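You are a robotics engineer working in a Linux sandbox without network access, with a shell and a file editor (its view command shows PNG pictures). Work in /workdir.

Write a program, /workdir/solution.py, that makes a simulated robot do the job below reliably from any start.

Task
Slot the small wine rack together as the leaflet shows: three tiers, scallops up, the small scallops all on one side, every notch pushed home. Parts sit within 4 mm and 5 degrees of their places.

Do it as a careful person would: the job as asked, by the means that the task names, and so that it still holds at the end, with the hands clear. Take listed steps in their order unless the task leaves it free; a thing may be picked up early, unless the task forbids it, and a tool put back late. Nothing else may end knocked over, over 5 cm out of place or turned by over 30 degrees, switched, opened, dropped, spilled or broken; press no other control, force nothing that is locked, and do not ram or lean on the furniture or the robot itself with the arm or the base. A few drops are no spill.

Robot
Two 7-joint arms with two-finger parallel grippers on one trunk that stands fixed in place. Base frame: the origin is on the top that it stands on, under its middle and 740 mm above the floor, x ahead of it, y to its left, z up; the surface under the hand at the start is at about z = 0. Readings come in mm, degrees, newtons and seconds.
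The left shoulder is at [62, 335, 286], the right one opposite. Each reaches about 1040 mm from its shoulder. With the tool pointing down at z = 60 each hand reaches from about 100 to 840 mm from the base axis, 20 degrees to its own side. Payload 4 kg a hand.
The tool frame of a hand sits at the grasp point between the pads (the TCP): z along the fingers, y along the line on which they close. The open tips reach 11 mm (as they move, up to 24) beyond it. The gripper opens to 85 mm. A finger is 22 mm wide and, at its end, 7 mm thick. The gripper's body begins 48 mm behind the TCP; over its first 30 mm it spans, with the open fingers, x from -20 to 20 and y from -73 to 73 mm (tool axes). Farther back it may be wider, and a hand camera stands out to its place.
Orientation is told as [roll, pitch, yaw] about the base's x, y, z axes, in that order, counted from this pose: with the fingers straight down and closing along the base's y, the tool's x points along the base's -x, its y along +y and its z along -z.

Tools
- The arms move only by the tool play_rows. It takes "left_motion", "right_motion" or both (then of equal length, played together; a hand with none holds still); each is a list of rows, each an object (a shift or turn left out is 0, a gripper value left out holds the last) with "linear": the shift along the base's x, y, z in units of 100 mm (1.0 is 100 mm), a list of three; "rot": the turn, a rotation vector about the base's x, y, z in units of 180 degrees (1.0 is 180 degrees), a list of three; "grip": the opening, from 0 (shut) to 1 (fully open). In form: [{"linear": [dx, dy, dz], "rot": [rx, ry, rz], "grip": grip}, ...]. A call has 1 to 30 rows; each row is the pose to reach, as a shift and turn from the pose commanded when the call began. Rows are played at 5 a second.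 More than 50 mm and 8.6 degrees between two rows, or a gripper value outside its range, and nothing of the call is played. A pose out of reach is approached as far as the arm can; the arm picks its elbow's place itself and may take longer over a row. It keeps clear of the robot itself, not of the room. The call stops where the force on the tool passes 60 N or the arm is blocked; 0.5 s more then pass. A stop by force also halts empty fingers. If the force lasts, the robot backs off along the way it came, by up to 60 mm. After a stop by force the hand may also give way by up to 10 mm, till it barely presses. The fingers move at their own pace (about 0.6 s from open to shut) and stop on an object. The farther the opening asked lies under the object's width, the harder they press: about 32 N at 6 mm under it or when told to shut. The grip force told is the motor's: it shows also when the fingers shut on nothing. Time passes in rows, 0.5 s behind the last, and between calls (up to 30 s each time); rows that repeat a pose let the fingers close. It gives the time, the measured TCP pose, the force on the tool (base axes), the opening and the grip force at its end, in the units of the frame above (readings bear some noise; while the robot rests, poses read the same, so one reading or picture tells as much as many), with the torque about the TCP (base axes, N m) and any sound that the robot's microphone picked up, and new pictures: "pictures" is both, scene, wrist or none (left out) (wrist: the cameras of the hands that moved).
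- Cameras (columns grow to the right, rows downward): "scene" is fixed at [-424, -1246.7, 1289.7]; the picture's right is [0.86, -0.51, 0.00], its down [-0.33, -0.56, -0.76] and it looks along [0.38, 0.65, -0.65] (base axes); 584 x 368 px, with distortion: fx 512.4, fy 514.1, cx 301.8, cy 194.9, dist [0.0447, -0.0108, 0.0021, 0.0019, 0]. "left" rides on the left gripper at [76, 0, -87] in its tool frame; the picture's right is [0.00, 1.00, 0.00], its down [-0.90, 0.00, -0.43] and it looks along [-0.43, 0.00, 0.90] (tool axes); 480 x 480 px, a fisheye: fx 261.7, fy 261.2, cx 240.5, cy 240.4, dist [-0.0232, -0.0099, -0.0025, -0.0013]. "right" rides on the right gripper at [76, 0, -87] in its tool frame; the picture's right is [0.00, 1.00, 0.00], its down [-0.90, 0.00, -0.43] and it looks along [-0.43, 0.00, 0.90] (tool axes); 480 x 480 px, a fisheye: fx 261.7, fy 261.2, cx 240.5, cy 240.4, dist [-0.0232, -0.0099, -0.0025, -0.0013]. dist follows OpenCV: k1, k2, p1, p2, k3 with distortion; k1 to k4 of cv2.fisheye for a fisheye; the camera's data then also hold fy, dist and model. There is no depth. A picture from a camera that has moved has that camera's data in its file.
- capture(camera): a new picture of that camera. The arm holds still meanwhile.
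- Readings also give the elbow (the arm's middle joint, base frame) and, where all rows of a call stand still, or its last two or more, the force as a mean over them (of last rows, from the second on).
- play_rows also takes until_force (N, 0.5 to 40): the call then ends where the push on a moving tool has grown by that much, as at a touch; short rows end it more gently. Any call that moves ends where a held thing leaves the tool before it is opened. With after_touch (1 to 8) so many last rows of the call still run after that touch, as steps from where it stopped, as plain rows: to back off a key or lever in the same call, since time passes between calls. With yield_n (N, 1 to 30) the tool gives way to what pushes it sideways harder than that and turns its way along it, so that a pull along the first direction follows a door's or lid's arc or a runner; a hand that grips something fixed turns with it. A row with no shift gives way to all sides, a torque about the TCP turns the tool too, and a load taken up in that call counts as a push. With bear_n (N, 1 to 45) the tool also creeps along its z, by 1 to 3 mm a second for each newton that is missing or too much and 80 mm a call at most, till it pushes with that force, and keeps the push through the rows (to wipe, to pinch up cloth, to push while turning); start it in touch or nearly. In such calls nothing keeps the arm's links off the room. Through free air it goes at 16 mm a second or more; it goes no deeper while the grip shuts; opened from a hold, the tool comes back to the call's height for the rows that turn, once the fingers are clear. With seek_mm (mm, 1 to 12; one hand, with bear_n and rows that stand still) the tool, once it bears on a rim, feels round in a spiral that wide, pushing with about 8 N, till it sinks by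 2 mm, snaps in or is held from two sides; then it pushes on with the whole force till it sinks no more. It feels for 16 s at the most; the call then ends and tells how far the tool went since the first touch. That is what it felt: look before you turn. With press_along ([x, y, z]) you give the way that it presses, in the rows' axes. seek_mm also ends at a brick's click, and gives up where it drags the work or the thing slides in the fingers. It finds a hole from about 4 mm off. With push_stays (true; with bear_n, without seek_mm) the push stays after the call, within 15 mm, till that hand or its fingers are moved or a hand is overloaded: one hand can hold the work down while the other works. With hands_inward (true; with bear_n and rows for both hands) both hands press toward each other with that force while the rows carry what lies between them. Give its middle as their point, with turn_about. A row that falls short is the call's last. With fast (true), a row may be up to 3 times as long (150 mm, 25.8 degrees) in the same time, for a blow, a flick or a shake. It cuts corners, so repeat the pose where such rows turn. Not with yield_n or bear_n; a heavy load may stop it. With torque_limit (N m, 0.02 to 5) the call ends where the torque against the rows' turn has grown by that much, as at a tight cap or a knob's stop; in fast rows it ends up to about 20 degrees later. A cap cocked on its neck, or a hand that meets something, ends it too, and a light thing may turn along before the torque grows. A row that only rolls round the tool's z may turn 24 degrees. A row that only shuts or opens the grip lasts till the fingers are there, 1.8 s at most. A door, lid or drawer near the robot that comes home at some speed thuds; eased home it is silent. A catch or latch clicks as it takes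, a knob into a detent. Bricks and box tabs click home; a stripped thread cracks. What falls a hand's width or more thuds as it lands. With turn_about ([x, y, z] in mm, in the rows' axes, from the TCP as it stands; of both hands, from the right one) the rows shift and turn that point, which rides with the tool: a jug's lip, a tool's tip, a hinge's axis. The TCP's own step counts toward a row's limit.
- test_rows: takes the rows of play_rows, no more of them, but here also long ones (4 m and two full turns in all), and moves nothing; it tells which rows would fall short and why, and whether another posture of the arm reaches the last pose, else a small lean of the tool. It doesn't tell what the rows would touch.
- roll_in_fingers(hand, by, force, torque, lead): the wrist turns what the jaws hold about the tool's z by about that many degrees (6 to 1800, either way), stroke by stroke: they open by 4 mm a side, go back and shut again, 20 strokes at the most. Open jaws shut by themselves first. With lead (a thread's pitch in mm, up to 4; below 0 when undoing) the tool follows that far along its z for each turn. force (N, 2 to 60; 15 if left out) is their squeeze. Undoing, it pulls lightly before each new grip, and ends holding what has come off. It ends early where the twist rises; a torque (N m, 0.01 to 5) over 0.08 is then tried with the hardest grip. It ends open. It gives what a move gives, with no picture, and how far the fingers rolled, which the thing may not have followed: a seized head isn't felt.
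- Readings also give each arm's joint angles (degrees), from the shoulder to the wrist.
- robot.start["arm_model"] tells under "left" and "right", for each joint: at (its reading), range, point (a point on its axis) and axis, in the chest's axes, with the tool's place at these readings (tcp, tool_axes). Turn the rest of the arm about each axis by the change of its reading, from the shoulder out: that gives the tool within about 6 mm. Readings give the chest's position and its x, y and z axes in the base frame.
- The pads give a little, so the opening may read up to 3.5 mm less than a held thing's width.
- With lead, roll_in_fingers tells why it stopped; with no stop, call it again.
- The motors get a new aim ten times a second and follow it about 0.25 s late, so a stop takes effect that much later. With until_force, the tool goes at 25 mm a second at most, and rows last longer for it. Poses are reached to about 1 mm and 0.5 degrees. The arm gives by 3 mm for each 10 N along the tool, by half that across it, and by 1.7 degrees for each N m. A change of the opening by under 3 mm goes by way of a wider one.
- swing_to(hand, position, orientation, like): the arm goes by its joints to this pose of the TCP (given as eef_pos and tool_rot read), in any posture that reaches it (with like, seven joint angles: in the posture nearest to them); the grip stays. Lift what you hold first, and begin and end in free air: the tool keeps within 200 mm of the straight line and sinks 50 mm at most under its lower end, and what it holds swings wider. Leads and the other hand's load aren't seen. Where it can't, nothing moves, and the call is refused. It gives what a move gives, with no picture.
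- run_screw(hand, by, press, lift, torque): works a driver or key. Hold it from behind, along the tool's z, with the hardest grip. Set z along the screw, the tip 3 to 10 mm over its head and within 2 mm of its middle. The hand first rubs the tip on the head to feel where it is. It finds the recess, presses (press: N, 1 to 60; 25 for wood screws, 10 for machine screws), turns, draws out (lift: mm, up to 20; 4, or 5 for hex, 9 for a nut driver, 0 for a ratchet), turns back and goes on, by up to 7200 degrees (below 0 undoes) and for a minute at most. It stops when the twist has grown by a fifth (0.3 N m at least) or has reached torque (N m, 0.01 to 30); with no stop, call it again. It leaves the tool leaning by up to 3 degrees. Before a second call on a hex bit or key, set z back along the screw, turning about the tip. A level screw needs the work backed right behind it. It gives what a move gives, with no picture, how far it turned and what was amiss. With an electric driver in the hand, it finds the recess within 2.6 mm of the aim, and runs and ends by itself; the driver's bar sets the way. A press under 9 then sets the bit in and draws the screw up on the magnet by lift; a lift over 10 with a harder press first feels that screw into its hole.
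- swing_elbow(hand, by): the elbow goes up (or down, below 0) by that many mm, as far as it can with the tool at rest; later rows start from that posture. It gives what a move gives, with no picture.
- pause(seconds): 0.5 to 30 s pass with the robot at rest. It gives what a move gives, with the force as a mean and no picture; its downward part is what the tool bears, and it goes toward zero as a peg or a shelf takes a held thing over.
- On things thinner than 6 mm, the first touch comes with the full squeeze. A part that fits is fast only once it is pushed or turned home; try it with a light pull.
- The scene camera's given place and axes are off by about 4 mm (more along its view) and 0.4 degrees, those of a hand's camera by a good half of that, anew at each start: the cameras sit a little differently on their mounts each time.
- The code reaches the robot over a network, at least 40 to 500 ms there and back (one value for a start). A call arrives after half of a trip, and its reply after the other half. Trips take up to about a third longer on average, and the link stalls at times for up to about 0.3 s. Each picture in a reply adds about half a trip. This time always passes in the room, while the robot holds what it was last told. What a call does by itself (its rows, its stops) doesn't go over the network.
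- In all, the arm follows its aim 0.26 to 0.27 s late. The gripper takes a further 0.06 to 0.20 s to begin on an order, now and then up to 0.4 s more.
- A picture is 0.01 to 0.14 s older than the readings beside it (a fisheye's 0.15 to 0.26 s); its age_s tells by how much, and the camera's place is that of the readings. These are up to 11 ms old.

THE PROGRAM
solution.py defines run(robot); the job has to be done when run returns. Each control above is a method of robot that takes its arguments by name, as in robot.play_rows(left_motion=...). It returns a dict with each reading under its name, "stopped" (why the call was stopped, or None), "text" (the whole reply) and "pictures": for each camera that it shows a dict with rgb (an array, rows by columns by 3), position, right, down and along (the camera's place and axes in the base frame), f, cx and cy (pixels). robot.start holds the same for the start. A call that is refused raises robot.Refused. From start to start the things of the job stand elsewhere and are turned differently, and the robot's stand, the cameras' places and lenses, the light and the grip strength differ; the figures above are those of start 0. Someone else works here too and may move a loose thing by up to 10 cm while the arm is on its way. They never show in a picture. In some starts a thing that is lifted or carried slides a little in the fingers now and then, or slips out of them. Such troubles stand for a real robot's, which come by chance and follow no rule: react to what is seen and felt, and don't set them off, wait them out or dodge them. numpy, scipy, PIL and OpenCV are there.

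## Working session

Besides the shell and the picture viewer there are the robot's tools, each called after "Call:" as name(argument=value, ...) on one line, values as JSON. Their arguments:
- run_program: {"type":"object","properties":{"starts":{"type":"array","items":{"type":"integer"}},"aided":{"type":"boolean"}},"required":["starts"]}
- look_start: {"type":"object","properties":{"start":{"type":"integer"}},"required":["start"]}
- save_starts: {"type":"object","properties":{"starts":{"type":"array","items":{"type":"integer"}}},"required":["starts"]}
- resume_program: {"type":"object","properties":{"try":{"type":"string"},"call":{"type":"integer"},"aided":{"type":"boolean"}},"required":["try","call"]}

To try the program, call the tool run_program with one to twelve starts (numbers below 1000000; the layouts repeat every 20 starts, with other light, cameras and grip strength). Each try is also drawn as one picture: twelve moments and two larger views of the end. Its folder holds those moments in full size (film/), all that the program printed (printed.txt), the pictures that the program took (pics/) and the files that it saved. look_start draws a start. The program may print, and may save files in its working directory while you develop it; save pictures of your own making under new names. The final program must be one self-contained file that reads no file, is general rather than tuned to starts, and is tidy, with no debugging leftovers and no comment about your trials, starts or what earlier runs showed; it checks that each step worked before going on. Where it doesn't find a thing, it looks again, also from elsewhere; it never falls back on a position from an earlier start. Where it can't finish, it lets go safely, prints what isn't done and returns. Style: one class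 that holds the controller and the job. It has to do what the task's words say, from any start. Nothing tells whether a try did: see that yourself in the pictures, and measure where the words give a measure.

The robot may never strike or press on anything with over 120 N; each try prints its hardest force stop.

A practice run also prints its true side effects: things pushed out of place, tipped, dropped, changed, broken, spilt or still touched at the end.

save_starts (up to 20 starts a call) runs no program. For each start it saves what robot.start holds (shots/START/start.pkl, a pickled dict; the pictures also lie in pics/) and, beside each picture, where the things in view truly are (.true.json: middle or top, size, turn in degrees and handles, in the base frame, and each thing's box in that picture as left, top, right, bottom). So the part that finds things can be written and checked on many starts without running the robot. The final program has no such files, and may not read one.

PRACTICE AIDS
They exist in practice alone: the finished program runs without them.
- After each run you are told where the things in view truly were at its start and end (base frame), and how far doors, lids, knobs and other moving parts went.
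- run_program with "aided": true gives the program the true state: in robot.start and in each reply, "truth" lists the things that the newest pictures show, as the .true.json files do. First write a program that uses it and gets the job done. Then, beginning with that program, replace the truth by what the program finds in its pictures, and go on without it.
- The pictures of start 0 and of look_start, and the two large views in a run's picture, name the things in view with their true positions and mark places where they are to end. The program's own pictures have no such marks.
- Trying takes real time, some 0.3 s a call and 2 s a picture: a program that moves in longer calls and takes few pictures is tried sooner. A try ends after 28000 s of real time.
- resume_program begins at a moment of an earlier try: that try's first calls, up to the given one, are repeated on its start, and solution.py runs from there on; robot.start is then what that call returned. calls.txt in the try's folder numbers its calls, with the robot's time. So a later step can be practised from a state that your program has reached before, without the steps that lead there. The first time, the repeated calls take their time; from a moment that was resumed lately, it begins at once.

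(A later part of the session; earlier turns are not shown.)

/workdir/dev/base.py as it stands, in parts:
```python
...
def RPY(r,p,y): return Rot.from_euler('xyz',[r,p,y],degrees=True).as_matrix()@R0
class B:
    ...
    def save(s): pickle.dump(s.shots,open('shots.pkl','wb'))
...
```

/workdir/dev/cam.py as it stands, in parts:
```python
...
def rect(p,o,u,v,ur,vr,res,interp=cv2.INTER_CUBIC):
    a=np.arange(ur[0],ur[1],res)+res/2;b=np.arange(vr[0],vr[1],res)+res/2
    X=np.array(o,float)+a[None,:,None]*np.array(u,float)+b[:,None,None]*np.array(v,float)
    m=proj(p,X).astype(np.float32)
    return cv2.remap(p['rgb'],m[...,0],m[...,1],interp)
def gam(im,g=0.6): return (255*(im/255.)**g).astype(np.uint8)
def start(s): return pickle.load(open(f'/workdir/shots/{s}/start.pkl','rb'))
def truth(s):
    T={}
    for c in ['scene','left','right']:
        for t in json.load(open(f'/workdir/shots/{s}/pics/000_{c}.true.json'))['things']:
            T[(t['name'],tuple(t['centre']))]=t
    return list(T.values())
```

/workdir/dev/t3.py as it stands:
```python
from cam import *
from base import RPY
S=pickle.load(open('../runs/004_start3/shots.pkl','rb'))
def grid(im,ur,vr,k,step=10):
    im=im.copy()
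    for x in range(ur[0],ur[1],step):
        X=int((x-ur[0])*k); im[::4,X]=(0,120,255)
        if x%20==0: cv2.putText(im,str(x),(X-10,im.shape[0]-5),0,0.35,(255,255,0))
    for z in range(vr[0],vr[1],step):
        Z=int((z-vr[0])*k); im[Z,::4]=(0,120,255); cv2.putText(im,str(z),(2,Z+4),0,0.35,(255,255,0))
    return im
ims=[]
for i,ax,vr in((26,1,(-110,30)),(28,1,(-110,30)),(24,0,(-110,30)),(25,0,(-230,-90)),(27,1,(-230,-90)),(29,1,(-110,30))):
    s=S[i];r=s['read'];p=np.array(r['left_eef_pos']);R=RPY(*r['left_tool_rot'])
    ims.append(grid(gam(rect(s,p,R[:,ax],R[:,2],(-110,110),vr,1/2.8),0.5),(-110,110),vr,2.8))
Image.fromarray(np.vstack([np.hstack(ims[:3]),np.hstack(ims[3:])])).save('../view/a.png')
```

View /workdir/view/a.png

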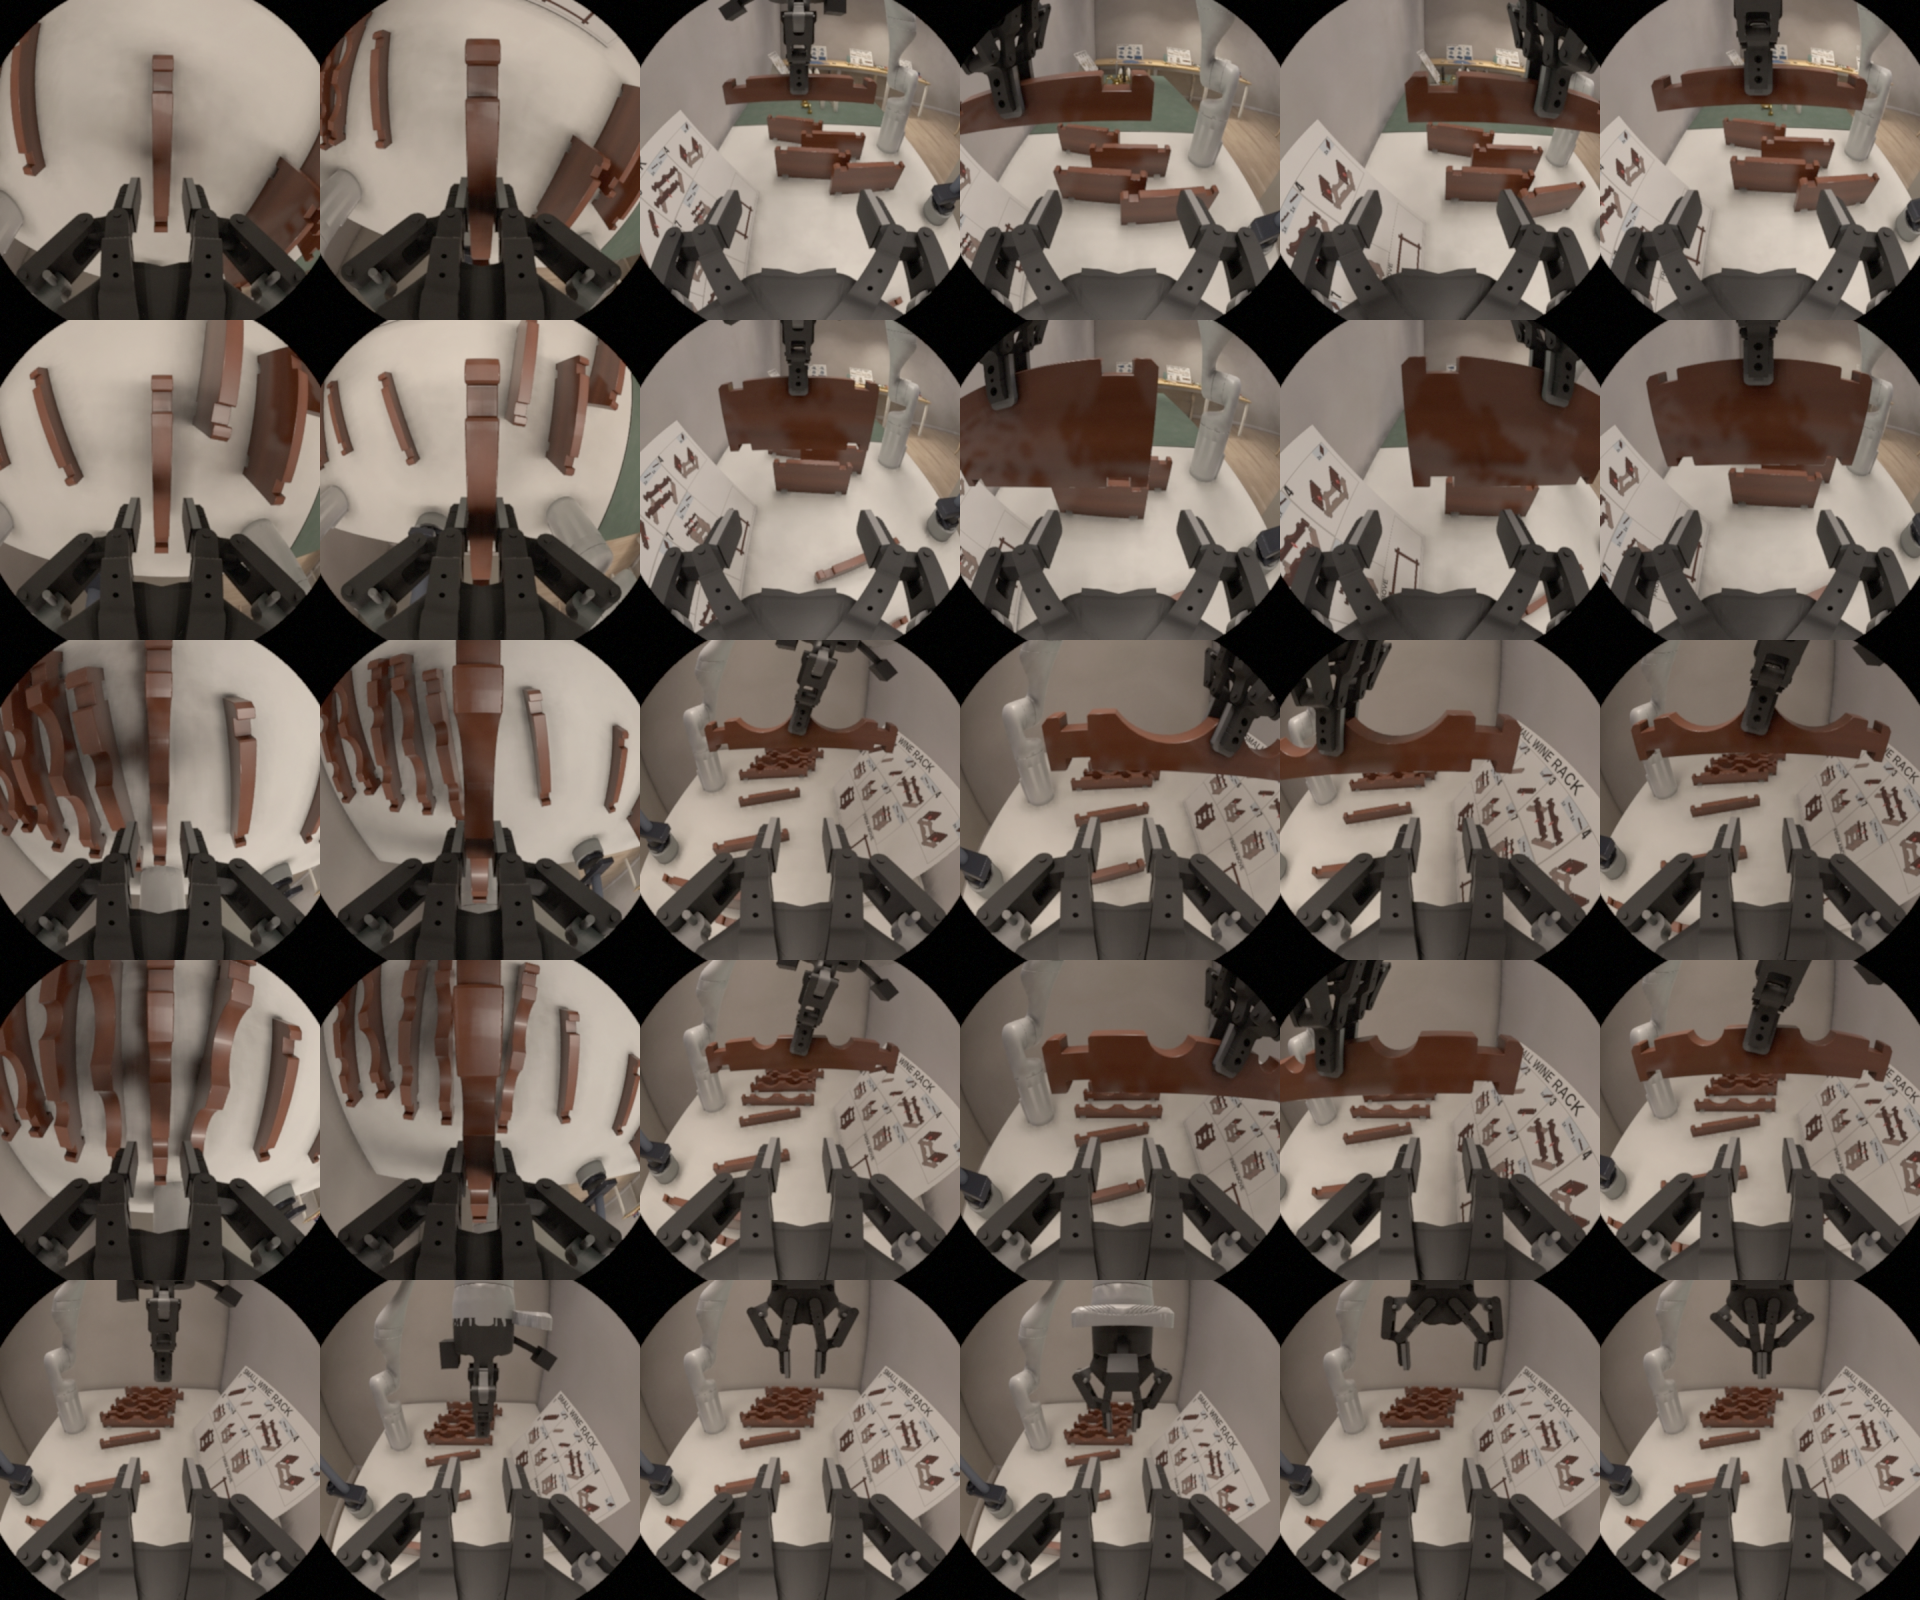

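```bash
cd /workdir/dev; python3 - <<'E'
import re
t=open('t3.py').read()
t=t.replace("r=s['read'];p=np.array(r['left_eef_pos']);R=RPY(*r['left_tool_rot'])","p=np.array([410,30,330.]);R=RPY(0,0,-180 if i<26 else -270)")
open('t3.py','w').write(t+"\nprint(S[0]['read'])\n")
E
python3 t3.py && echo ok
```

```text
{'stopped': None, 'text': 'taken', 'taken': ''}
ok
```

View /workdir/view/a.png

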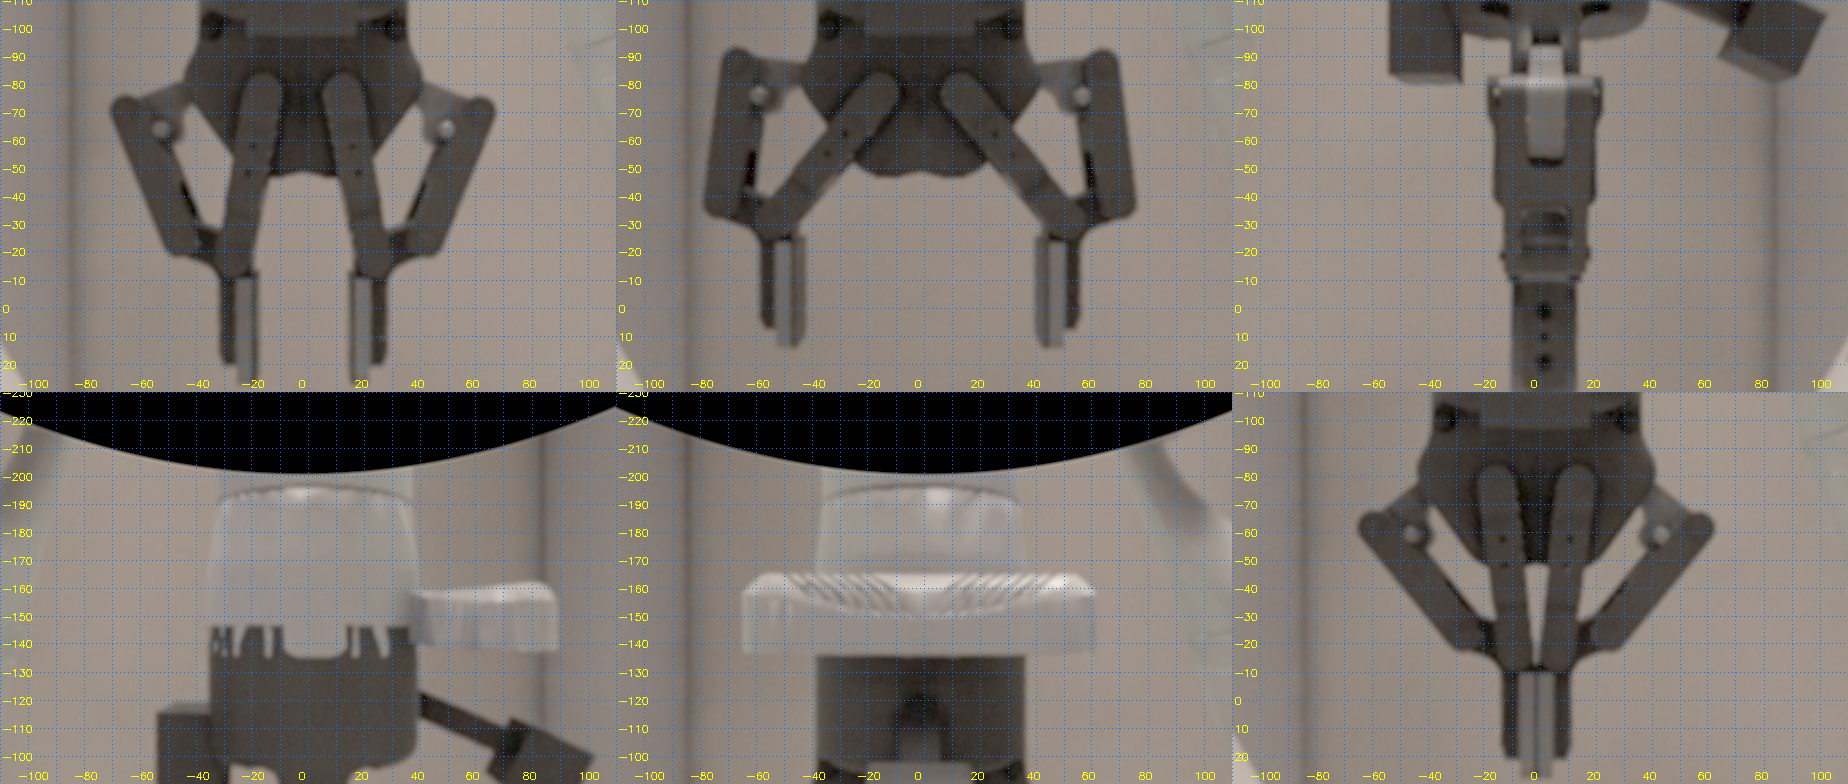

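```bash
cd /workdir/dev; cat > t4.py <<'E'
from cam import *
S=pickle.load(open('../runs/004_start3/shots.pkl','rb'))
def grid(im,ur,vr,k,step=10):
    im=im.copy()
    for x in range(ur[0],ur[1],step):
        X=int((x-ur[0])*k); im[::8,X]=(0,120,255)
        cv2.putText(im,str(x),(X-10,im.shape[0]-5),0,0.35,(255,255,0))
    for z in range(vr[0],vr[1],step):
        Z=int((z-vr[0])*k); im[Z,::8]=(0,120,255); cv2.putText(im,str(-z),(2,Z+4),0,0.35,(255,255,0))
    return im
rows=[]
for i,j,sg,H,vr in((3,4,1,34,(-40,10)),(9,10,1,102,(-110,-80)),(9,10,1,102,(-20,10)),(15,16,-1,44,(-50,10)),(21,22,-1,44,(-50,10))):
    o=[410,-sg*30+sg*9,330-H-2.3]
    a=grid(gam(rect(S[i],o,[1,0,0],[0,0,-1],(-140,0),vr,1/6),0.5),(-140,0),vr,6)
    b=grid(gam(rect(S[j],o,[1,0,0],[0,0,-1],(0,140),vr,1/6),0.5),(0,140),vr,6)
    rows.append(np.hstack([a,b]))
Image.fromarray(np.vstack(rows)).save('../view/a.png')
E
python3 t4.py && echo ok
```

```text
ok
```

View /workdir/view/a.png

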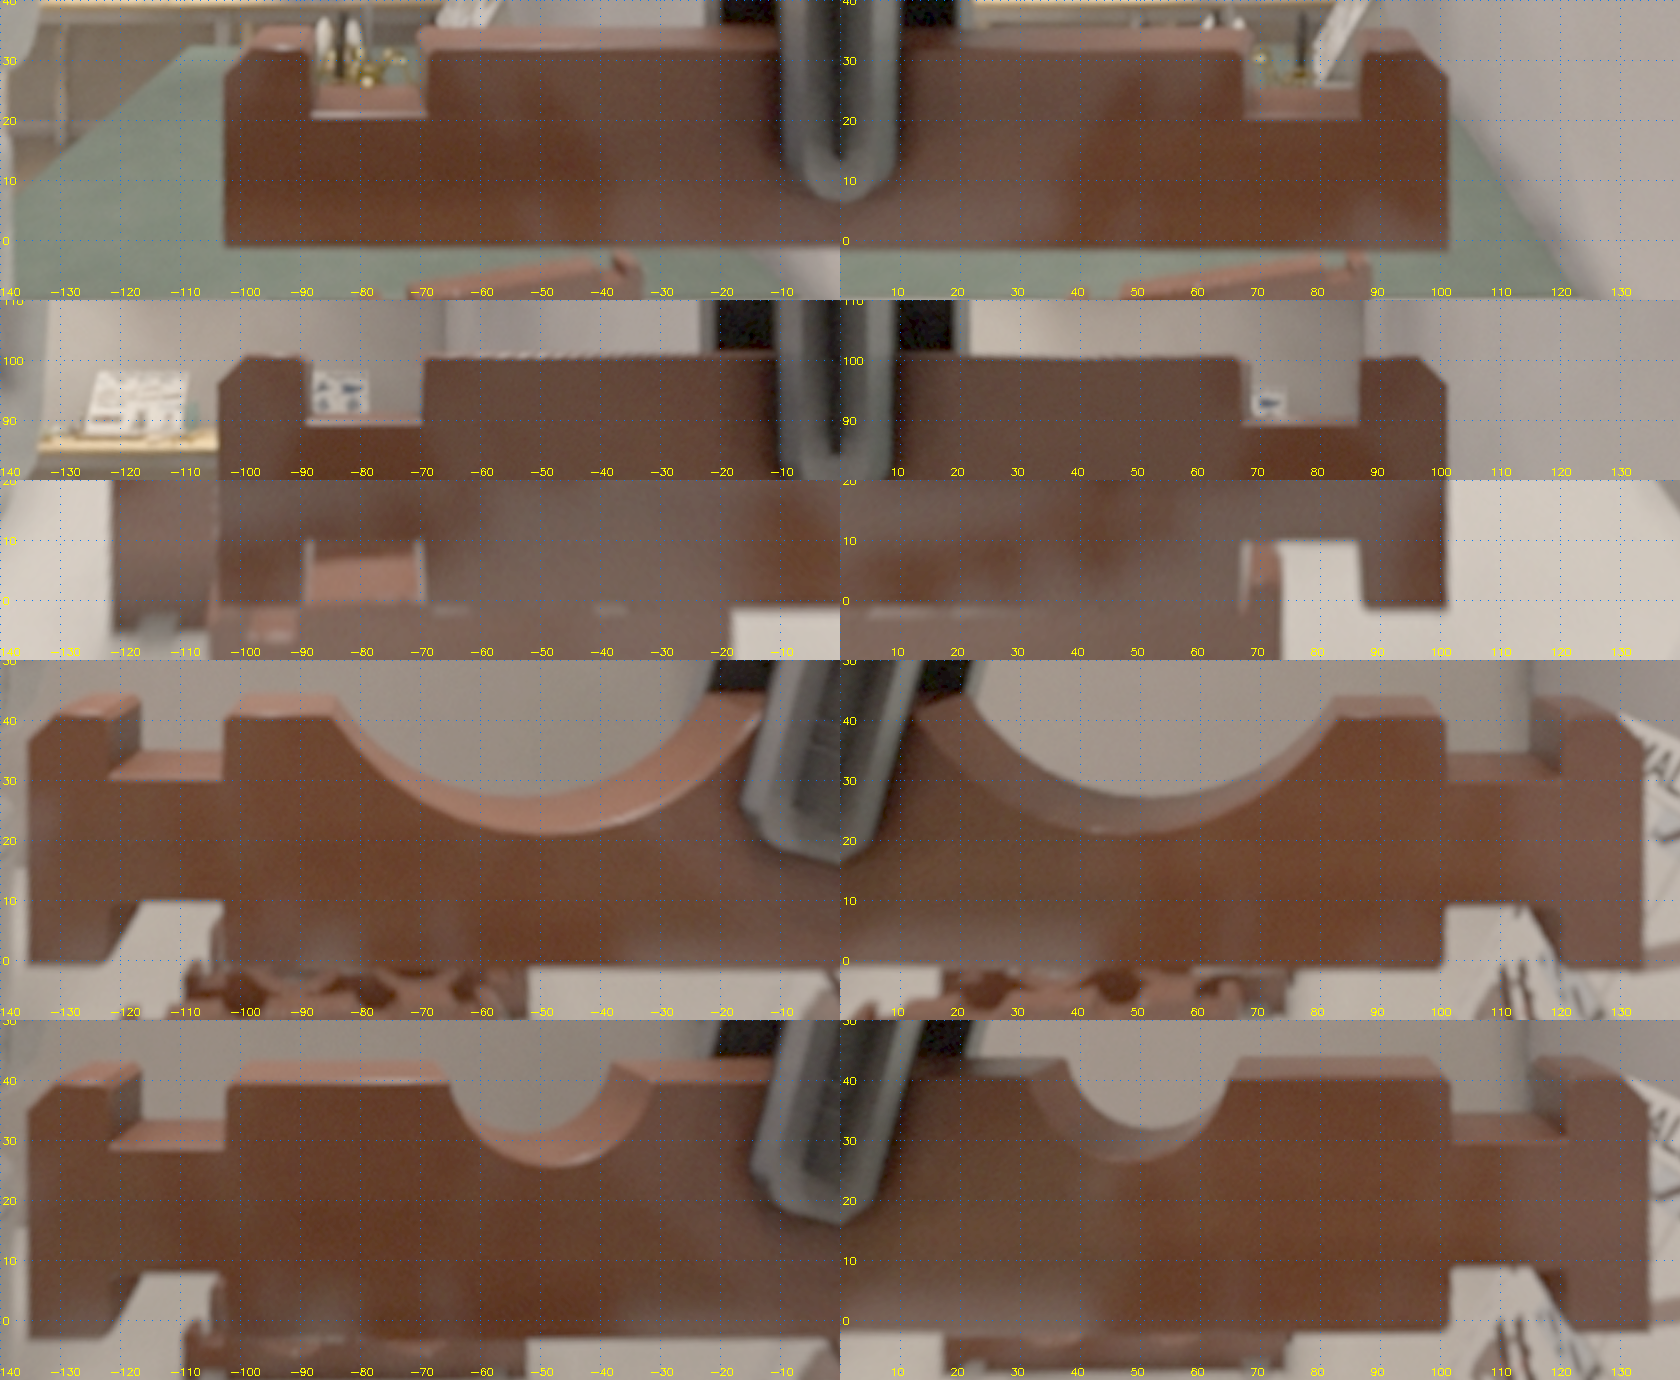

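```bash
cd /workdir/dev; cat > t5.py <<'E'
from cam import *
from base import *
np.set_printoptions(precision=2,suppress=True,linewidth=200)
def mount(pic,p,r):
    R=RPY(*r);A=np.array([pic['right'],pic['down'],pic['along']]).T
    M=R.T@A;N=np.array([[0,1,0],[-.9026,0,-.4304],[-.4304,0,.9026]]).T
    return np.r_[R.T@(pic['position']-np.array(p)),Rot.from_matrix(M@N.T).as_rotvec(degrees=True)]
for s in range(8):
    d=start(s);print(s,*[mount(d['pictures'][h],d[h+'_eef_pos'],d[h+'_tool_rot']) for h in('left','right')],[d['pictures']['left'][k] for k in('f','fy','cx','cy','dist')])
S=pickle.load(open('../runs/004_start3/shots.pkl','rb'))
for i,p,r in((0,[281.2,56.0,94.8],[0.1,-0.1,-162.0]),(1,[279.8,56.8,185.0],[0.1,-0.1,-162.0]),(6,[227.1,-113.0,161.7],[0.0,0.1,-178.0]),(7,[226.8,-112.8,252.2],[0.0,0.1,-178.0]),(17,[410.6,-59.8,255.5],[0.0,75.0,-89.9]),(12,[320.5,335.0,104.6],[-0.1,-15.2,180.0]),(13,[319.1,335.7,194.7],[-0.1,-15.2,180.0]),(19,[297.9,383.1,193.8],[0.0,-15.1,-175.0]),(5,[410.0,59.9,255.6],[-0.5,74.9,89.6])):
    print(S[i]['cam'],mount(S[i],p,r))
print(S[7]['truth'])
E
python3 t5.py; cat ../runs/004_start3/calls.txt | sed -n 1,22p | tr '\n' ';'
```

```text
0 [ 75.5   -1.3  -86.3    0.04   0.01  -0.05] [ 75.9   -0.65 -85.2    0.07  -0.     0.02] [261.7, 261.2, 240.5, 240.4, array([-0.02, -0.01, -0.  , -0.  ])]
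1 [ 75.8   -1.1  -86.3    0.06  -0.03   0.04] [ 76.2   -0.6  -85.5    0.05  -0.01   0.04] [261.7, 261.2, 240.5, 240.4, array([-0.02, -0.01, -0.  , -0.  ])]
2 [ 74.7    1.6  -86.    -0.05  -0.07  -0.08] [ 74.4    0.   -85.    -0.07  -0.14  -0.04] [261.7, 261.2, 240.5, 240.4, array([-0.02, -0.01, -0.  , -0.  ])]
3 [ 77.3   -1.   -85.9    0.03  -0.06   0.05] [ 76.7    0.45 -85.     0.09  -0.11   0.03] [261.7, 261.2, 240.5, 240.4, array([-0.02, -0.01, -0.  , -0.  ])]
4 [ 77.3   -0.3  -85.9    0.03   0.03   0.05] [ 76.55   0.4  -85.03   0.08   0.04   0.03] [261.7, 261.2, 240.5, 240.4, array([-0.02, -0.01, -0.  , -0.  ])]
5 [ 77.5    0.3  -86.2    0.05  -0.09  -0.08] [ 76.4    0.8  -84.7    0.05  -0.09  -0.09] [261.7, 261.2, 240.5, 240.4, array([-0.02, -0.01, -0.  , -0.  ])]
6 [ 76.    -1.2  -86.4    0.03  -0.05   0.05] [ 76.3   -0.3  -85.7    0.02  -0.07   0.07] [261.7, 261.2, 240.5, 240.4, array([-0.02, -0.01, -0.  , -0.  ])]
7 [ 75.6    1.8  -86.    -0.02   0.04  -0.02] [ 75.05   1.03 -84.63  -0.     0.07   0.07] [261.7, 261.2, 240.5, 240.4, array([-0.02, -0.01, -0.  , -0.  ])]
right [ 74.86  -0.61 -85.03  -0.03   0.04   0.04]
right [ 74.79  -0.74 -84.83  -0.04   0.04   0.03]
right [ 74.71  -0.6  -84.87  -0.03   0.08   0.01]
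right [ 74.5   -0.31 -85.17  -0.04   0.07   0.02]
right [ 73.63  -0.81 -86.09  -0.03  -0.    -0.05]
left [ 74.4    0.75 -85.81  -0.04   0.09   0.09]
left [ 74.31   1.15 -85.79  -0.06   0.07   0.09]
left [ 74.44   0.91 -85.65   0.03   0.08   0.07]
left [ 74.87   1.39 -86.08  -0.11   0.03   0.07]
[{'name': 'low foot', 'centre': [306.0, 240.0, 17.0], 'size': [205.0, 18.0, 34.0], 'yaw': -165.0, 'tilt': 0, 'foot_top_z': [0.0, 34.0]}, {'name': 'low foot', 'centre': [280.0, 56.0, 17.0], 'size': [205.0, 18.0, 34.0], 'yaw': 18.0, 'tilt': 0, 'foot_top_z': [0.0, 34.0]}, {'name': 'neck rail', 'centre': [357.0, 611.0, 22.0], 'size': [272.0, 18.0, 44.0], 'yaw': -5.0, 'tilt': 0, 'foot_top_z': [0.0, 44.0]}, {'name': 'bottle rail', 'centre': [320.0, 335.0, 22.0], 'size': [272.0, 18.0, 44.0], 'yaw': 0.0, 'tilt': 0, 'foot_top_z': [0.0, 44.0]}, {'name': 'tall side', 'centre': [226.0, -113.0, 199.0], 'size': [205.0, 18.0, 102.0], 'yaw': 2.0, 'tilt': 0, 'foot_top_z': [148.0, 250.0]}, {'name': 'tall side', 'centre': [375.0, -173.0, 51.0], 'size': [205.0, 18.0, 102.0], 'yaw': -5.0, 'tilt': 0, 'foot_top_z': [0.0, 102.0]}, {'name': 'neck rail', 'centre': [298.0, 383.0, 22.0], 'size': [272.0, 18.0, 44.0], 'yaw': 5.0, 'tilt': 0, 'foot_top_z': [0.0, 44.0]}, {'name': 'bottle rail', 'centre': [330.0, 433.0, 22.0], 'size': [272.0, 18.0, 44.0], 'yaw': 2.0, 'tilt': 0, 'foot_top_z': [0.0, 44.0]}, {'name': 'tall side', 'centre': [304.0, -261.0, 51.0], 'size': [205.0, 18.0, 102.0], 'yaw': -1.0, 'tilt': 0, 'foot_top_z': [0.0, 102.0]}, {'name': 'tall side', 'centre': [430.0, -358.0, 51.0], 'size': [205.0, 18.0, 102.0], 'yaw': -15.0, 'tilt': 0, 'foot_top_z': [0.0, 102.0]}, {'name': 'neck rail', 'centre': [336.0, 485.0, 22.0], 'size': [272.0, 18.0, 44.0], 'yaw': -5.0, 'tilt': 0, 'foot_top_z': [0.0, 44.0]}, {'name':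 'bottle rail', 'centre': [378.0, 549.0, 22.0], 'size': [272.0, 18.0, 44.0], 'yaw': 4.0, 'tilt': 0, 'foot_top_z': [0.0, 44.0]}, {'name': 'leaflet', 'centre': [619.0, 100.0, 133.0], 'size': [420.0, 193.0, 265.0], 'yaw': -90.0, 'tilt': 0, 'foot_top_z': [0.0, 265.0]}]
1 1.9 s play_rows;2 5.4 s play_rows;3 22.3 s swing_to;4 28.9 s swing_to;5 30.9 s play_rows;6 31.5 s capture;7 33.5 s play_rows;8 35.6 s play_rows;9 37.5 s play_rows;10 39.8 s pause;11 40.2 s capture;12 42.7 s play_rows;13 44.4 s play_rows;14 44.8 s capture;15 47.0 s play_rows;16 47.4 s capture;17 49.6 s play_rows;18 50.0 s capture;19 52.1 s play_rows;20 52.4 s capture;21 54.5 s play_rows;22 56.8 s play_rows;
```

```bash
cd /workdir/dev; python3 -c "
from cam import *
print(set((t['name'],t['tilt'],tuple(t['size'])) for s in range(20) for t in truth(s)))"
mkdir -p src; cat > src/00_head.py <<'E'
"""Slot the small wine rack together with two arms, guided by the hand cameras and by touch."""
from types import SimpleNamespace as Record

import cv2
import numpy as np
from scipy.spatial.transform import Rotation

HANDS = ("left", "right")

# Boards, in mm.  A board's own frame: x along it, y across it, z up from the middle of its lower edge.
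THICK = 18.0
NOTCH_WIDTH, NOTCH_DEPTH, NOTCH_INSET, LEAD_IN, CORNER = 19.2, 11.0, 24.0, 0.8, 5.0
SCALLOP_AT = 49.0
BOARDS = {  # length, height, notched below, scallop (half width, depth)
    "foot": (205.0, 34.0, False, None),
    "side": (205.0, 102.0, True, None),
    "neck": (272.0, 44.0, True, (17.3, 14.0)),
    "bottle": (272.0, 44.0, True, (35.5, 20.0)),
}

# Hands.
TOOL_DOWN = np.diag([-1.0, 1.0, -1.0])
LENS_AT = np.array([75.85, 0.0, -87.0])
LENS_AXES = np.array([[0.0, -0.9026, -0.4305], [1.0, 0.0, 0.0], [0.0, -0.4305, 0.9026]])


def frame(axes=np.eye(3), origin=(0.0, 0.0, 0.0)):
    pose = np.eye(4)
    pose[:3, :3], pose[:3, 3] = axes, origin
    return pose


def turn(axis, degrees):
    return Rotation.from_euler(axis, degrees, degrees=True).as_matrix()


def upright(x, y, yaw, z=0.0):
    return frame(turn("z", yaw), (x, y, z))


def twist(values):
    """The pose for a shift (mm) and a rotation vector (degrees)."""
    return frame(Rotation.from_rotvec(values[3:], degrees=True).as_matrix(), values[:3])


def untwist(pose):
    return np.r_[pose[:3, 3], Rotation.from_matrix(pose[:3, :3]).as_rotvec(degrees=True)]


def inverse(pose):
    return frame(pose[:3, :3].T, -pose[:3, :3].T @ pose[:3, 3])


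def apply(pose, points):
    return np.asarray(points, float) @ pose[:3, :3].T + pose[:3, 3]


def yaw_of(pose):
    return np.degrees(np.arctan2(pose[1, 0], pose[0, 0]))


def wrap(angle, period=360.0):
    return (angle + period / 2) % period - period / 2


def corners(xs, ys, zs):
    return np.array([(x, y, z) for x in xs for y in ys for z in zs], float)


E
cat > src/20_vision.py <<'E'
    # ------------------------------------------------------------------ board models

    @staticmethod
    def outline(kind):
        """The board's outline in its x-z plane, counter-clockwise."""
        length, height, notched_below, scallop = BOARDS[kind]
        end = length / 2
        inner, outer = end - NOTCH_INSET - NOTCH_WIDTH / 2, end - NOTCH_INSET + NOTCH_WIDTH / 2
        notch = [(inner - LEAD_IN, 0), (inner, LEAD_IN), (inner, NOTCH_DEPTH),
                 (outer, NOTCH_DEPTH), (outer, LEAD_IN), (outer + LEAD_IN, 0)]
        half = (notch if notched_below else []) + [(end, 0), (end, height - CORNER), (end - CORNER, height)]
        half += [(x, height - z) for x, z in reversed(notch)]
        if scallop:
            width, depth = scallop
            radius = (width ** 2 + depth ** 2) / (2 * depth)
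            arc = np.linspace(1, -1, 15) * np.arcsin(width / radius)
            half += [(SCALLOP_AT + radius * np.sin(a), height - depth + radius * (1 - np.cos(a))) for a in arc]
        return np.array(half + [(-x, z) for x, z in reversed(half)], float)

    def make_shape(self, kind):
        """Points on a board's edges with the faces that meet there, and a raster of its outline."""
        length, height = BOARDS[kind][:2]
        ring = self.outline(kind)
        steps = np.roll(ring, -1, axis=0) - ring
        sizes = np.linalg.norm(steps, axis=1)
        along = np.c_[steps[:, 0], 0 * sizes, steps[:, 1]] / sizes[:, None]
        normals = np.c_[along[:, 2], 0 * sizes, -along[:, 0]]
        across = np.array([0.0, 1.0, 0.0])
        rows = []
        for i, (x, z) in enumerate(ring):
            vertex = np.array([x, 0.0, z])
            count = int(np.ceil(sizes[i] / 7.0)) if sizes[i] > 2 else 0
            for k in range(count):
                for side in (-1, 1):
                    point = vertex + along[i] * sizes[i] * (k + 0.5) / count + side * across * THICK / 2
                    rows.append((point, along[i], normals[i], side * across))
            if normals[i] @ normals[i - 1] < 0.9:
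                rows += [(vertex + y * across, across, normals[i - 1], normals[i]) for y in (-5.0, 0.0, 5.0)]
        points, tangents, first, second = (np.array(column) for column in zip(*rows))
        raster = np.zeros((int(height * 4) + 1, int(length * 4) + 1), np.uint8)
        cv2.fillPoly(raster, [np.round((ring + (length / 2, 0)) * 4).astype(np.int32)], 1)
        raster = cv2.erode(raster, np.ones((3, 3), np.uint8), borderValue=0) > 0
        grid = corners(np.linspace(-length / 2 + 3, length / 2 - 3, int(length / 6)), (0,),
                       np.linspace(3, height - 3, min(8, int(height / 6))))
        body = grid[raster[(grid[:, 2] * 4).astype(int), ((grid[:, 0] + length / 2) * 4).astype(int)]]
        low, high = np.array([-length / 2, -THICK / 2, 0]), np.array([length / 2, THICK / 2, height])
        return Record(length=length, height=height, points=points, tangents=tangents, first=first,
                      second=second, raster=raster, body=body, low=low, high=high)

    def hidden_by(self, kind, pose, eye, points):
        """Which points lie behind this board, seen from the eye."""
        shape = self.shapes[kind]
        back = inverse(pose)
        starts = apply(back, points)
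        rays = apply(back, eye) - starts
        distance = np.linalg.norm(rays, axis=1)
        rays = rays / distance[:, None] + 1e-9
        near, far = (shape.low + 0.2 - starts) / rays, (shape.high - 0.2 - starts) / rays
        enter = np.maximum(np.minimum(near, far).max(axis=1), 0.6)
        leave = np.minimum(np.maximum(near, far).min(axis=1), distance)
        hidden = enter < leave
        depths = enter[hidden, None] + (leave - enter)[hidden, None] * np.linspace(0, 1, 16)
        inside = starts[hidden, None] + rays[hidden, None] * depths[..., None]
        cells = shape.raster[(inside[..., 2] * 4).astype(int), ((inside[..., 0] + shape.length / 2) * 4).astype(int)]
        hidden[hidden] = cells.any(axis=1)
        return hidden

    # ------------------------------------------------------------------ pictures

    def make_view(self, hand, picture, opening):
        """A hand camera's picture with its wood mask and the pixels that the gripper leaves free."""
        axes = np.column_stack([picture[key] for key in ("right", "down", "along")])
        given = frame(Rotation.from_matrix(axes).as_matrix(), picture["position"])
        view = Record(hand=hand, given=given, tool=given @ inverse(frame(LENS_AXES, LENS_AT)),
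                      focal=np.array([picture["f"], picture["fy"]]), centre=np.array([picture["cx"], picture["cy"]]),
                      dist=np.asarray(picture["dist"], float), image=np.asarray(picture["rgb"], np.float32))
        free = np.zeros(view.image.shape[:2], np.uint8)
        cv2.circle(free, tuple(int(c) for c in view.centre), int(view.focal[0]), 1, -1)
        free[:3] = free[-3:] = free[:, :3] = free[:, -3:] = 0
        lens = frame(LENS_AXES, LENS_AT) @ self.mount[hand]
        for solid in self.gripper_solids(opening):
            dense = (solid[:, None, None] + np.linspace(0, 1, 5)[:, None] * (solid - solid[:, None])[:, :, None])
            pixels = self.to_pixels(view, apply(inverse(lens), dense.reshape(-1, 3)))
            cv2.fillConvexPoly(free, cv2.convexHull(np.round(pixels).astype(np.int32)), 0)
        view.free = cv2.erode(free, np.ones((5, 5), np.uint8)) > 0
        smooth = cv2.GaussianBlur(view.image, (0, 0), 0.8) + 4.0
        light = smooth.sum(axis=2)
        bright = view.free & (light > np.percentile(light[view.free], 70))
        redness = np.log(smooth[..., 0] / smooth[..., 1])
        view.redness = redness - np.median(redness[bright])
        view.light = light / np.median(light[bright])
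        view.wood = (view.redness > 0.12) & view.free
        view.white = float(np.median(light[bright])) / 3
        return view

    @staticmethod
    def finger_tip(opening):
        """How far the finger tips reach beyond the TCP."""
        return np.sqrt(57.2 ** 2 - (opening / 2 - 5.5) ** 2) - 33.0

    def gripper_solids(self, opening):
        """Convex pieces, as corner points in the tool frame, that hide the scene from the hand's camera."""
        half, tip = opening / 2, self.finger_tip(opening)
        solids = [corners((-14, 14), (-30, 30), (-47, -80))]
        for side in (-1, 1):
            solids.append(corners((-12, 12), (side * half, side * (half + 13)), (tip - 38, tip + 1)))
            solids.append(np.r_[corners((-16, 16), (side * half, side * (half + 30)), (tip - 40,)),
                                corners((-21, 21), (side * 6, side * 74), (-78,))])
        return solids

    @staticmethod
    def to_pixels(view, points):
        """Fisheye projection of points given in the camera's own frame."""
        radius = np.hypot(points[..., 0], points[..., 1]) + 1e-9
        angle = np.minimum(np.arctan2(radius, points[..., 2]), 1.45)
        bent = angle * np.polyval(np.r_[view.dist[::-1], 1.0], angle ** 2)
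        return points[..., :2] * (bent / radius)[..., None] * view.focal + view.centre

    def camera(self, view):
        return view.given @ self.mount[view.hand]

    def project(self, view, points):
        return self.to_pixels(view, apply(inverse(self.camera(view)), points))

    @staticmethod
    def lookup(mask, pixels):
        """The values of a mask at these pixels; nothing outside the picture."""
        cells = np.round(pixels).astype(int)
        columns, rows = np.clip(cells[..., 0], 0, mask.shape[1] - 1), np.clip(cells[..., 1], 0, mask.shape[0] - 1)
        return mask[rows, columns] * ((columns == cells[..., 0]) & (rows == cells[..., 1]))

    @staticmethod
    def pose_in(part, view):
        """Where a part is in this view: a held part's pose is kept in the tool frame."""
        return view.tool @ part.pose if part.held else part.pose

    # ------------------------------------------------------------------ fitting boards to edges

    def find_edges(self, view, part, others, reach):
        """Match the part's visible edges to the picture, up to reach pixels from where they are expected."""
        shape, pose = self.shapes[part.kind], self.pose_in(part, view)
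        eye = self.camera(view)[:3, 3]
        sight = apply(inverse(pose), eye) - shape.points
        sight /= np.linalg.norm(sight, axis=1)[:, None]
        facing = np.c_[(sight * shape.first).sum(axis=1), (sight * shape.second).sum(axis=1)]
        rim = facing.min(axis=1) < 0.04
        points = apply(pose, shape.points)
        pixels = self.project(view, points)
        keep = (facing.max(axis=1) > 0.1) & self.lookup(view.free, pixels)
        if reach > 3.5:
            keep &= rim
        for other in others:
            if keep.any():
                keep[keep] = ~self.hidden_by(other.kind, self.pose_in(other, view), eye, points[keep])
        if keep.sum() < 4:
            return None
        points, pixels, rim = points[keep], pixels[keep], rim[keep]
        tangents = self.project(view, points + 0.5 * shape.tangents[keep] @ pose[:3, :3].T) - pixels
        stretch = np.linalg.norm(tangents, axis=1)
        tangents /= stretch[:, None] + 1e-9
        normals = np.c_[-tangents[:, 1], tangents[:, 0]]
        outward = self.project(view, points + 0.3 * (shape.first + shape.second)[keep] @ pose[:3, :3].T) - pixels
        normals *= np.where((outward * normals).sum(axis=1) < 0, -1, 1)[:, None]

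        offsets = np.arange(-reach - 1.5, reach + 1.6, 0.5)
        strips = (pixels[:, None] + offsets[:, None] * normals[:, None]).astype(np.float32)
        profile = sum(cv2.remap(view.image, strips + np.float32(k * tangents[:, None]), None, cv2.INTER_LINEAR)
                      for k in (-1.0, 0.0, 1.0)) / (3 * view.white)
        change = profile[:, 4:] + profile[:, 3:-1] - profile[:, 1:-3] - profile[:, :-4]
        slope = np.linalg.norm(change, axis=2) / 5.2
        offsets = offsets[2:-2]
        peak = (slope[:, 1:-1] >= slope[:, :-2]) & (slope[:, 1:-1] > slope[:, 2:])
        if reach > 3.5:
            peak &= change[:, 1:-1].sum(axis=2) > 0
        merit = peak * slope[:, 1:-1] * np.exp(-0.5 * (offsets[1:-1] / (0.8 * reach)) ** 2)
        best, rows = merit.argmax(axis=1) + 1, np.arange(len(points))
        before, strength, after = slope[rows, best - 1], slope[rows, best], slope[rows, best + 1]
        offset = offsets[best] + 0.25 * (after - before) / np.maximum(2 * strength - before - after, 1e-6)
        found = pixels + offset[:, None] * normals
        good = (merit.max(axis=1) > 0) & (strength > 0.015) & (stretch * np.linalg.norm(points - eye, axis=1) > 30)
        good &= self.lookup(view.free, found) & (self.lookup(view.redness, found - 2 * normals) > 0.06)
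        clear = rim & (self.lookup(view.redness, found + 3 * normals) < 0.08)
        weight = np.where(clear, 1.0, 0.25) * np.minimum(1.0, strength / 0.08) ** 2
        return Record(view=view, part=part, points=shape.points[keep][good], normals=normals[good], found=found[good],
                      weight=weight[good], clear=clear[good], expected=len(points))

    def linearise(self, edges):
        """Residuals in pixels, and their slopes for a twist of the part and of the camera, each in its own frame."""
        view = edges.view
        relative = inverse(self.camera(view)) @ self.pose_in(edges.part, view)
        seen = apply(relative, edges.points)
        pixels = self.to_pixels(view, seen)
        residual = ((edges.found - pixels) * edges.normals).sum(axis=1) - self.fringe[view.hand] * edges.clear
        slope = np.stack([((self.to_pixels(view, seen + 0.01 * unit) - pixels) * edges.normals).sum(axis=1) / 0.01
                          for unit in np.eye(3)], axis=1)
        own = slope @ relative[:3, :3]
        return (residual, np.c_[own, np.radians(np.cross(edges.points, own))],
                -np.c_[slope, np.radians(np.cross(seen, slope)), -1.0 * edges.clear])

    def fit(self, views, parts, scene, reaches, calibrate=False):
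        """Refine the poses of parts (and the cameras' mounts) on the edges in these views.

        A part's give holds the spread allowed around its pose, per axis of its own frame."""
        starts = [part.pose.copy() for part in parts]
        size = 6 * len(parts) + 14
        camera_at = {hand: 6 * len(parts) + 7 * i for i, hand in enumerate(HANDS)}
        camera_give = np.array([2.0, 2.0, 2.0, 0.25, 0.25, 0.25, 0.3])
        for reach in reaches:
            matches = [(i, self.find_edges(view, part, scene, reach)) for view in views for i, part in enumerate(parts)]
            matches = [(i, edges) for i, edges in matches if edges and len(edges.points)]
            for _ in range(3):
                normal, pull = np.zeros((size, size)), np.zeros(size)
                for i, edges in matches:
                    edges.residual, of_part, of_camera = self.linearise(edges)
                    weight = edges.weight / (1 + (edges.residual / (0.25 * reach)) ** 2) ** 2 / 0.5 ** 2
                    slopes = np.c_[of_part, of_camera * calibrate]
                    cells = np.r_[6 * i + np.arange(6), camera_at[edges.view.hand] + np.arange(7)]
                    normal[np.ix_(cells, cells)] += slopes.T @ (slopes * weight[:, None])
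                    pull[cells] += slopes.T @ (edges.residual * weight)
                drift = [untwist(inverse(start) @ part.pose) for start, part in zip(starts, parts)]
                drift += [np.r_[untwist(self.mount[hand]), self.fringe[hand]] * calibrate for hand in HANDS]
                stiffness = np.concatenate([part.give for part in parts] + [camera_give] * 2) ** -2.0
                step = np.linalg.solve(normal + np.diag(stiffness), pull - stiffness * np.concatenate(drift))
                for i, part in enumerate(parts):
                    part.pose = part.pose @ twist(step[6 * i:6 * i + 6])
                for hand, at in camera_at.items():
                    self.mount[hand] = self.mount[hand] @ twist(step[at:at + 6])
                    self.fringe[hand] += step[at + 6]
        spread = np.sqrt(np.diag(np.linalg.inv(normal + np.diag(stiffness))))
        for i, part in enumerate(parts):
            own = [edges for j, edges in matches if j == i]
            part.expected = sum(edges.expected for edges in own)
            part.match = sum((np.abs(edges.residual) < 0.8).sum() for edges in own) / max(part.expected, 1)
            part.spread = spread[6 * i:6 * i + 6]
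        return matches

E
cat > vt.py <<'E'
import numpy as np,cv2,pickle
from PIL import Image
np.set_printoptions(precision=2,suppress=True,linewidth=200)
KIND={'low foot':'foot','tall side':'side','neck rail':'neck','bottle rail':'bottle'}
def overlay(J,view,matches,k=2):
    im=cv2.resize((255*(view.image/255.)**0.7).astype(np.uint8),None,fx=k,fy=k,interpolation=cv2.INTER_CUBIC)
    cs,_=cv2.findContours(cv2.resize(view.free.astype(np.uint8),None,fx=k,fy=k,interpolation=0),cv2.RETR_LIST,1);cv2.drawContours(im,cs,-1,(255,255,0))
    for i,e in matches:
        if e.view is view:
            px=J.project(view,J.pose_in(e.part,view)[:3,:3].dot(e.points.T).T+J.pose_in(e.part,view)[:3,3])
            for p,r,c in zip(px,e.residual,e.clear):
                cv2.circle(im,tuple(np.round((p+.5)*k-.5).astype(int)),1,((0,255,0) if c else (0,200,255)) if abs(r)<0.8 else (255,0,255),-1)
    return im
E
cat > t6.py <<'E'
from vt import *
import time
exec(open('src/00_head.py').read()+'class Job:\n'+open('src/20_vision.py').read())
J=Job();J.shapes={k:J.make_shape(k) for k in BOARDS};J.mount={h:np.eye(4) for h in HANDS};J.fringe={h:0. for h in HANDS}
import cam
S=pickle.load(open('../runs/004_start3/shots.pkl','rb'));d=cam.start(3)
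P=[Record(kind=KIND[t['name']],pose=upright(*t['centre'][:2],t['yaw']),held=False,give=np.array([9,9,.01,.001,.001,5])) for t in cam.truth(3) if t['name'] in KIND]
P0=[p.pose.copy() for p in P]
V=[J.make_view(h,d['pictures'][h],85) for h in HANDS]+[J.make_view(S[i]['cam'],S[i],32) for i in(0,6,12,18)]
t=time.time();M=J.fit(V,P,P,(5,3,2,2,1.5),calibrate=True);print(time.time()-t)
for h in HANDS: print(h,untwist(J.mount[h]),J.fringe[h])
for p,q in zip(P,P0): print(p.kind,p.pose[:3,3]-q[:3,3],round(yaw_of(p.pose)-yaw_of(q),2),round(p.match,2),p.expected,p.spread[[0,1,5]])
for v in V:
    r=np.concatenate([e.residual[e.clear] for i,e in M if e.view is v]);print(len(r),np.median(r).round(2),(np.median(abs(r))*1.48).round(2))
Image.fromarray(np.hstack([overlay(J,V[i],M) for i in(1,4)])).save('../view/a.png')
E
python3 t6.py
```

```text
{('bottle rail', 0, (272.0, 18.0, 44.0)), ('low foot', 0, (205.0, 18.0, 34.0)), ('tall side', 0, (205.0, 18.0, 102.0)), ('leaflet', 0, (420.0, 193.0, 265.0)), ('neck rail', 0, (272.0, 18.0, 44.0))}
0.6085124015808105
left [ 1.14 -1.53  1.02  0.22  0.12  0.04] -0.5280011447089648
right [-0.08  0.89 -2.23 -0.14 -0.23 -0.37] -0.5726840794847775
foot [-0.84 -0.71  0.  ] 0.33 0.81 699 [0.14 0.09 0.05]
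foot [-0.94 -0.11  0.  ] -0.13 0.71 523 [0.13 0.07 0.06]
neck [-0.51 -1.15 -0.  ] -0.18 0.73 338 [0.23 0.13 0.08]
bottle [-1.25 -0.93 -0.  ] -0.1 0.73 666 [0.17 0.08 0.05]
side [-0.74  0.19 -0.  ] 0.24 0.69 319 [0.14 0.07 0.06]
side [-0.39  0.61 -0.  ] -0.03 0.79 292 [0.13 0.11 0.09]
neck [-1.56 -1.14 -0.  ] -0.22 0.76 680 [0.15 0.08 0.04]
bottle [-0.75 -0.66 -0.  ] -0.47 0.77 536 [0.19 0.07 0.05]
side [-0.79  0.41 -0.  ] -0.43 0.82 315 [0.16 0.12 0.11]
side [-0.93  0.21  0.  ] -0.47 0.83 166 [0.29 0.37 0.18]
neck [-0.73 -1.48  0.  ] -0.41 0.7 584 [0.16 0.07 0.06]
bottle [-0.7 -1.6  0. ] -0.32 0.77 342 [0.18 0.1  0.06]
705 0.18 0.41
570 0.04 0.2
153 -0.06 0.32
308 0.0 0.29
395 -0.03 0.26
446 -0.04 0.28
```

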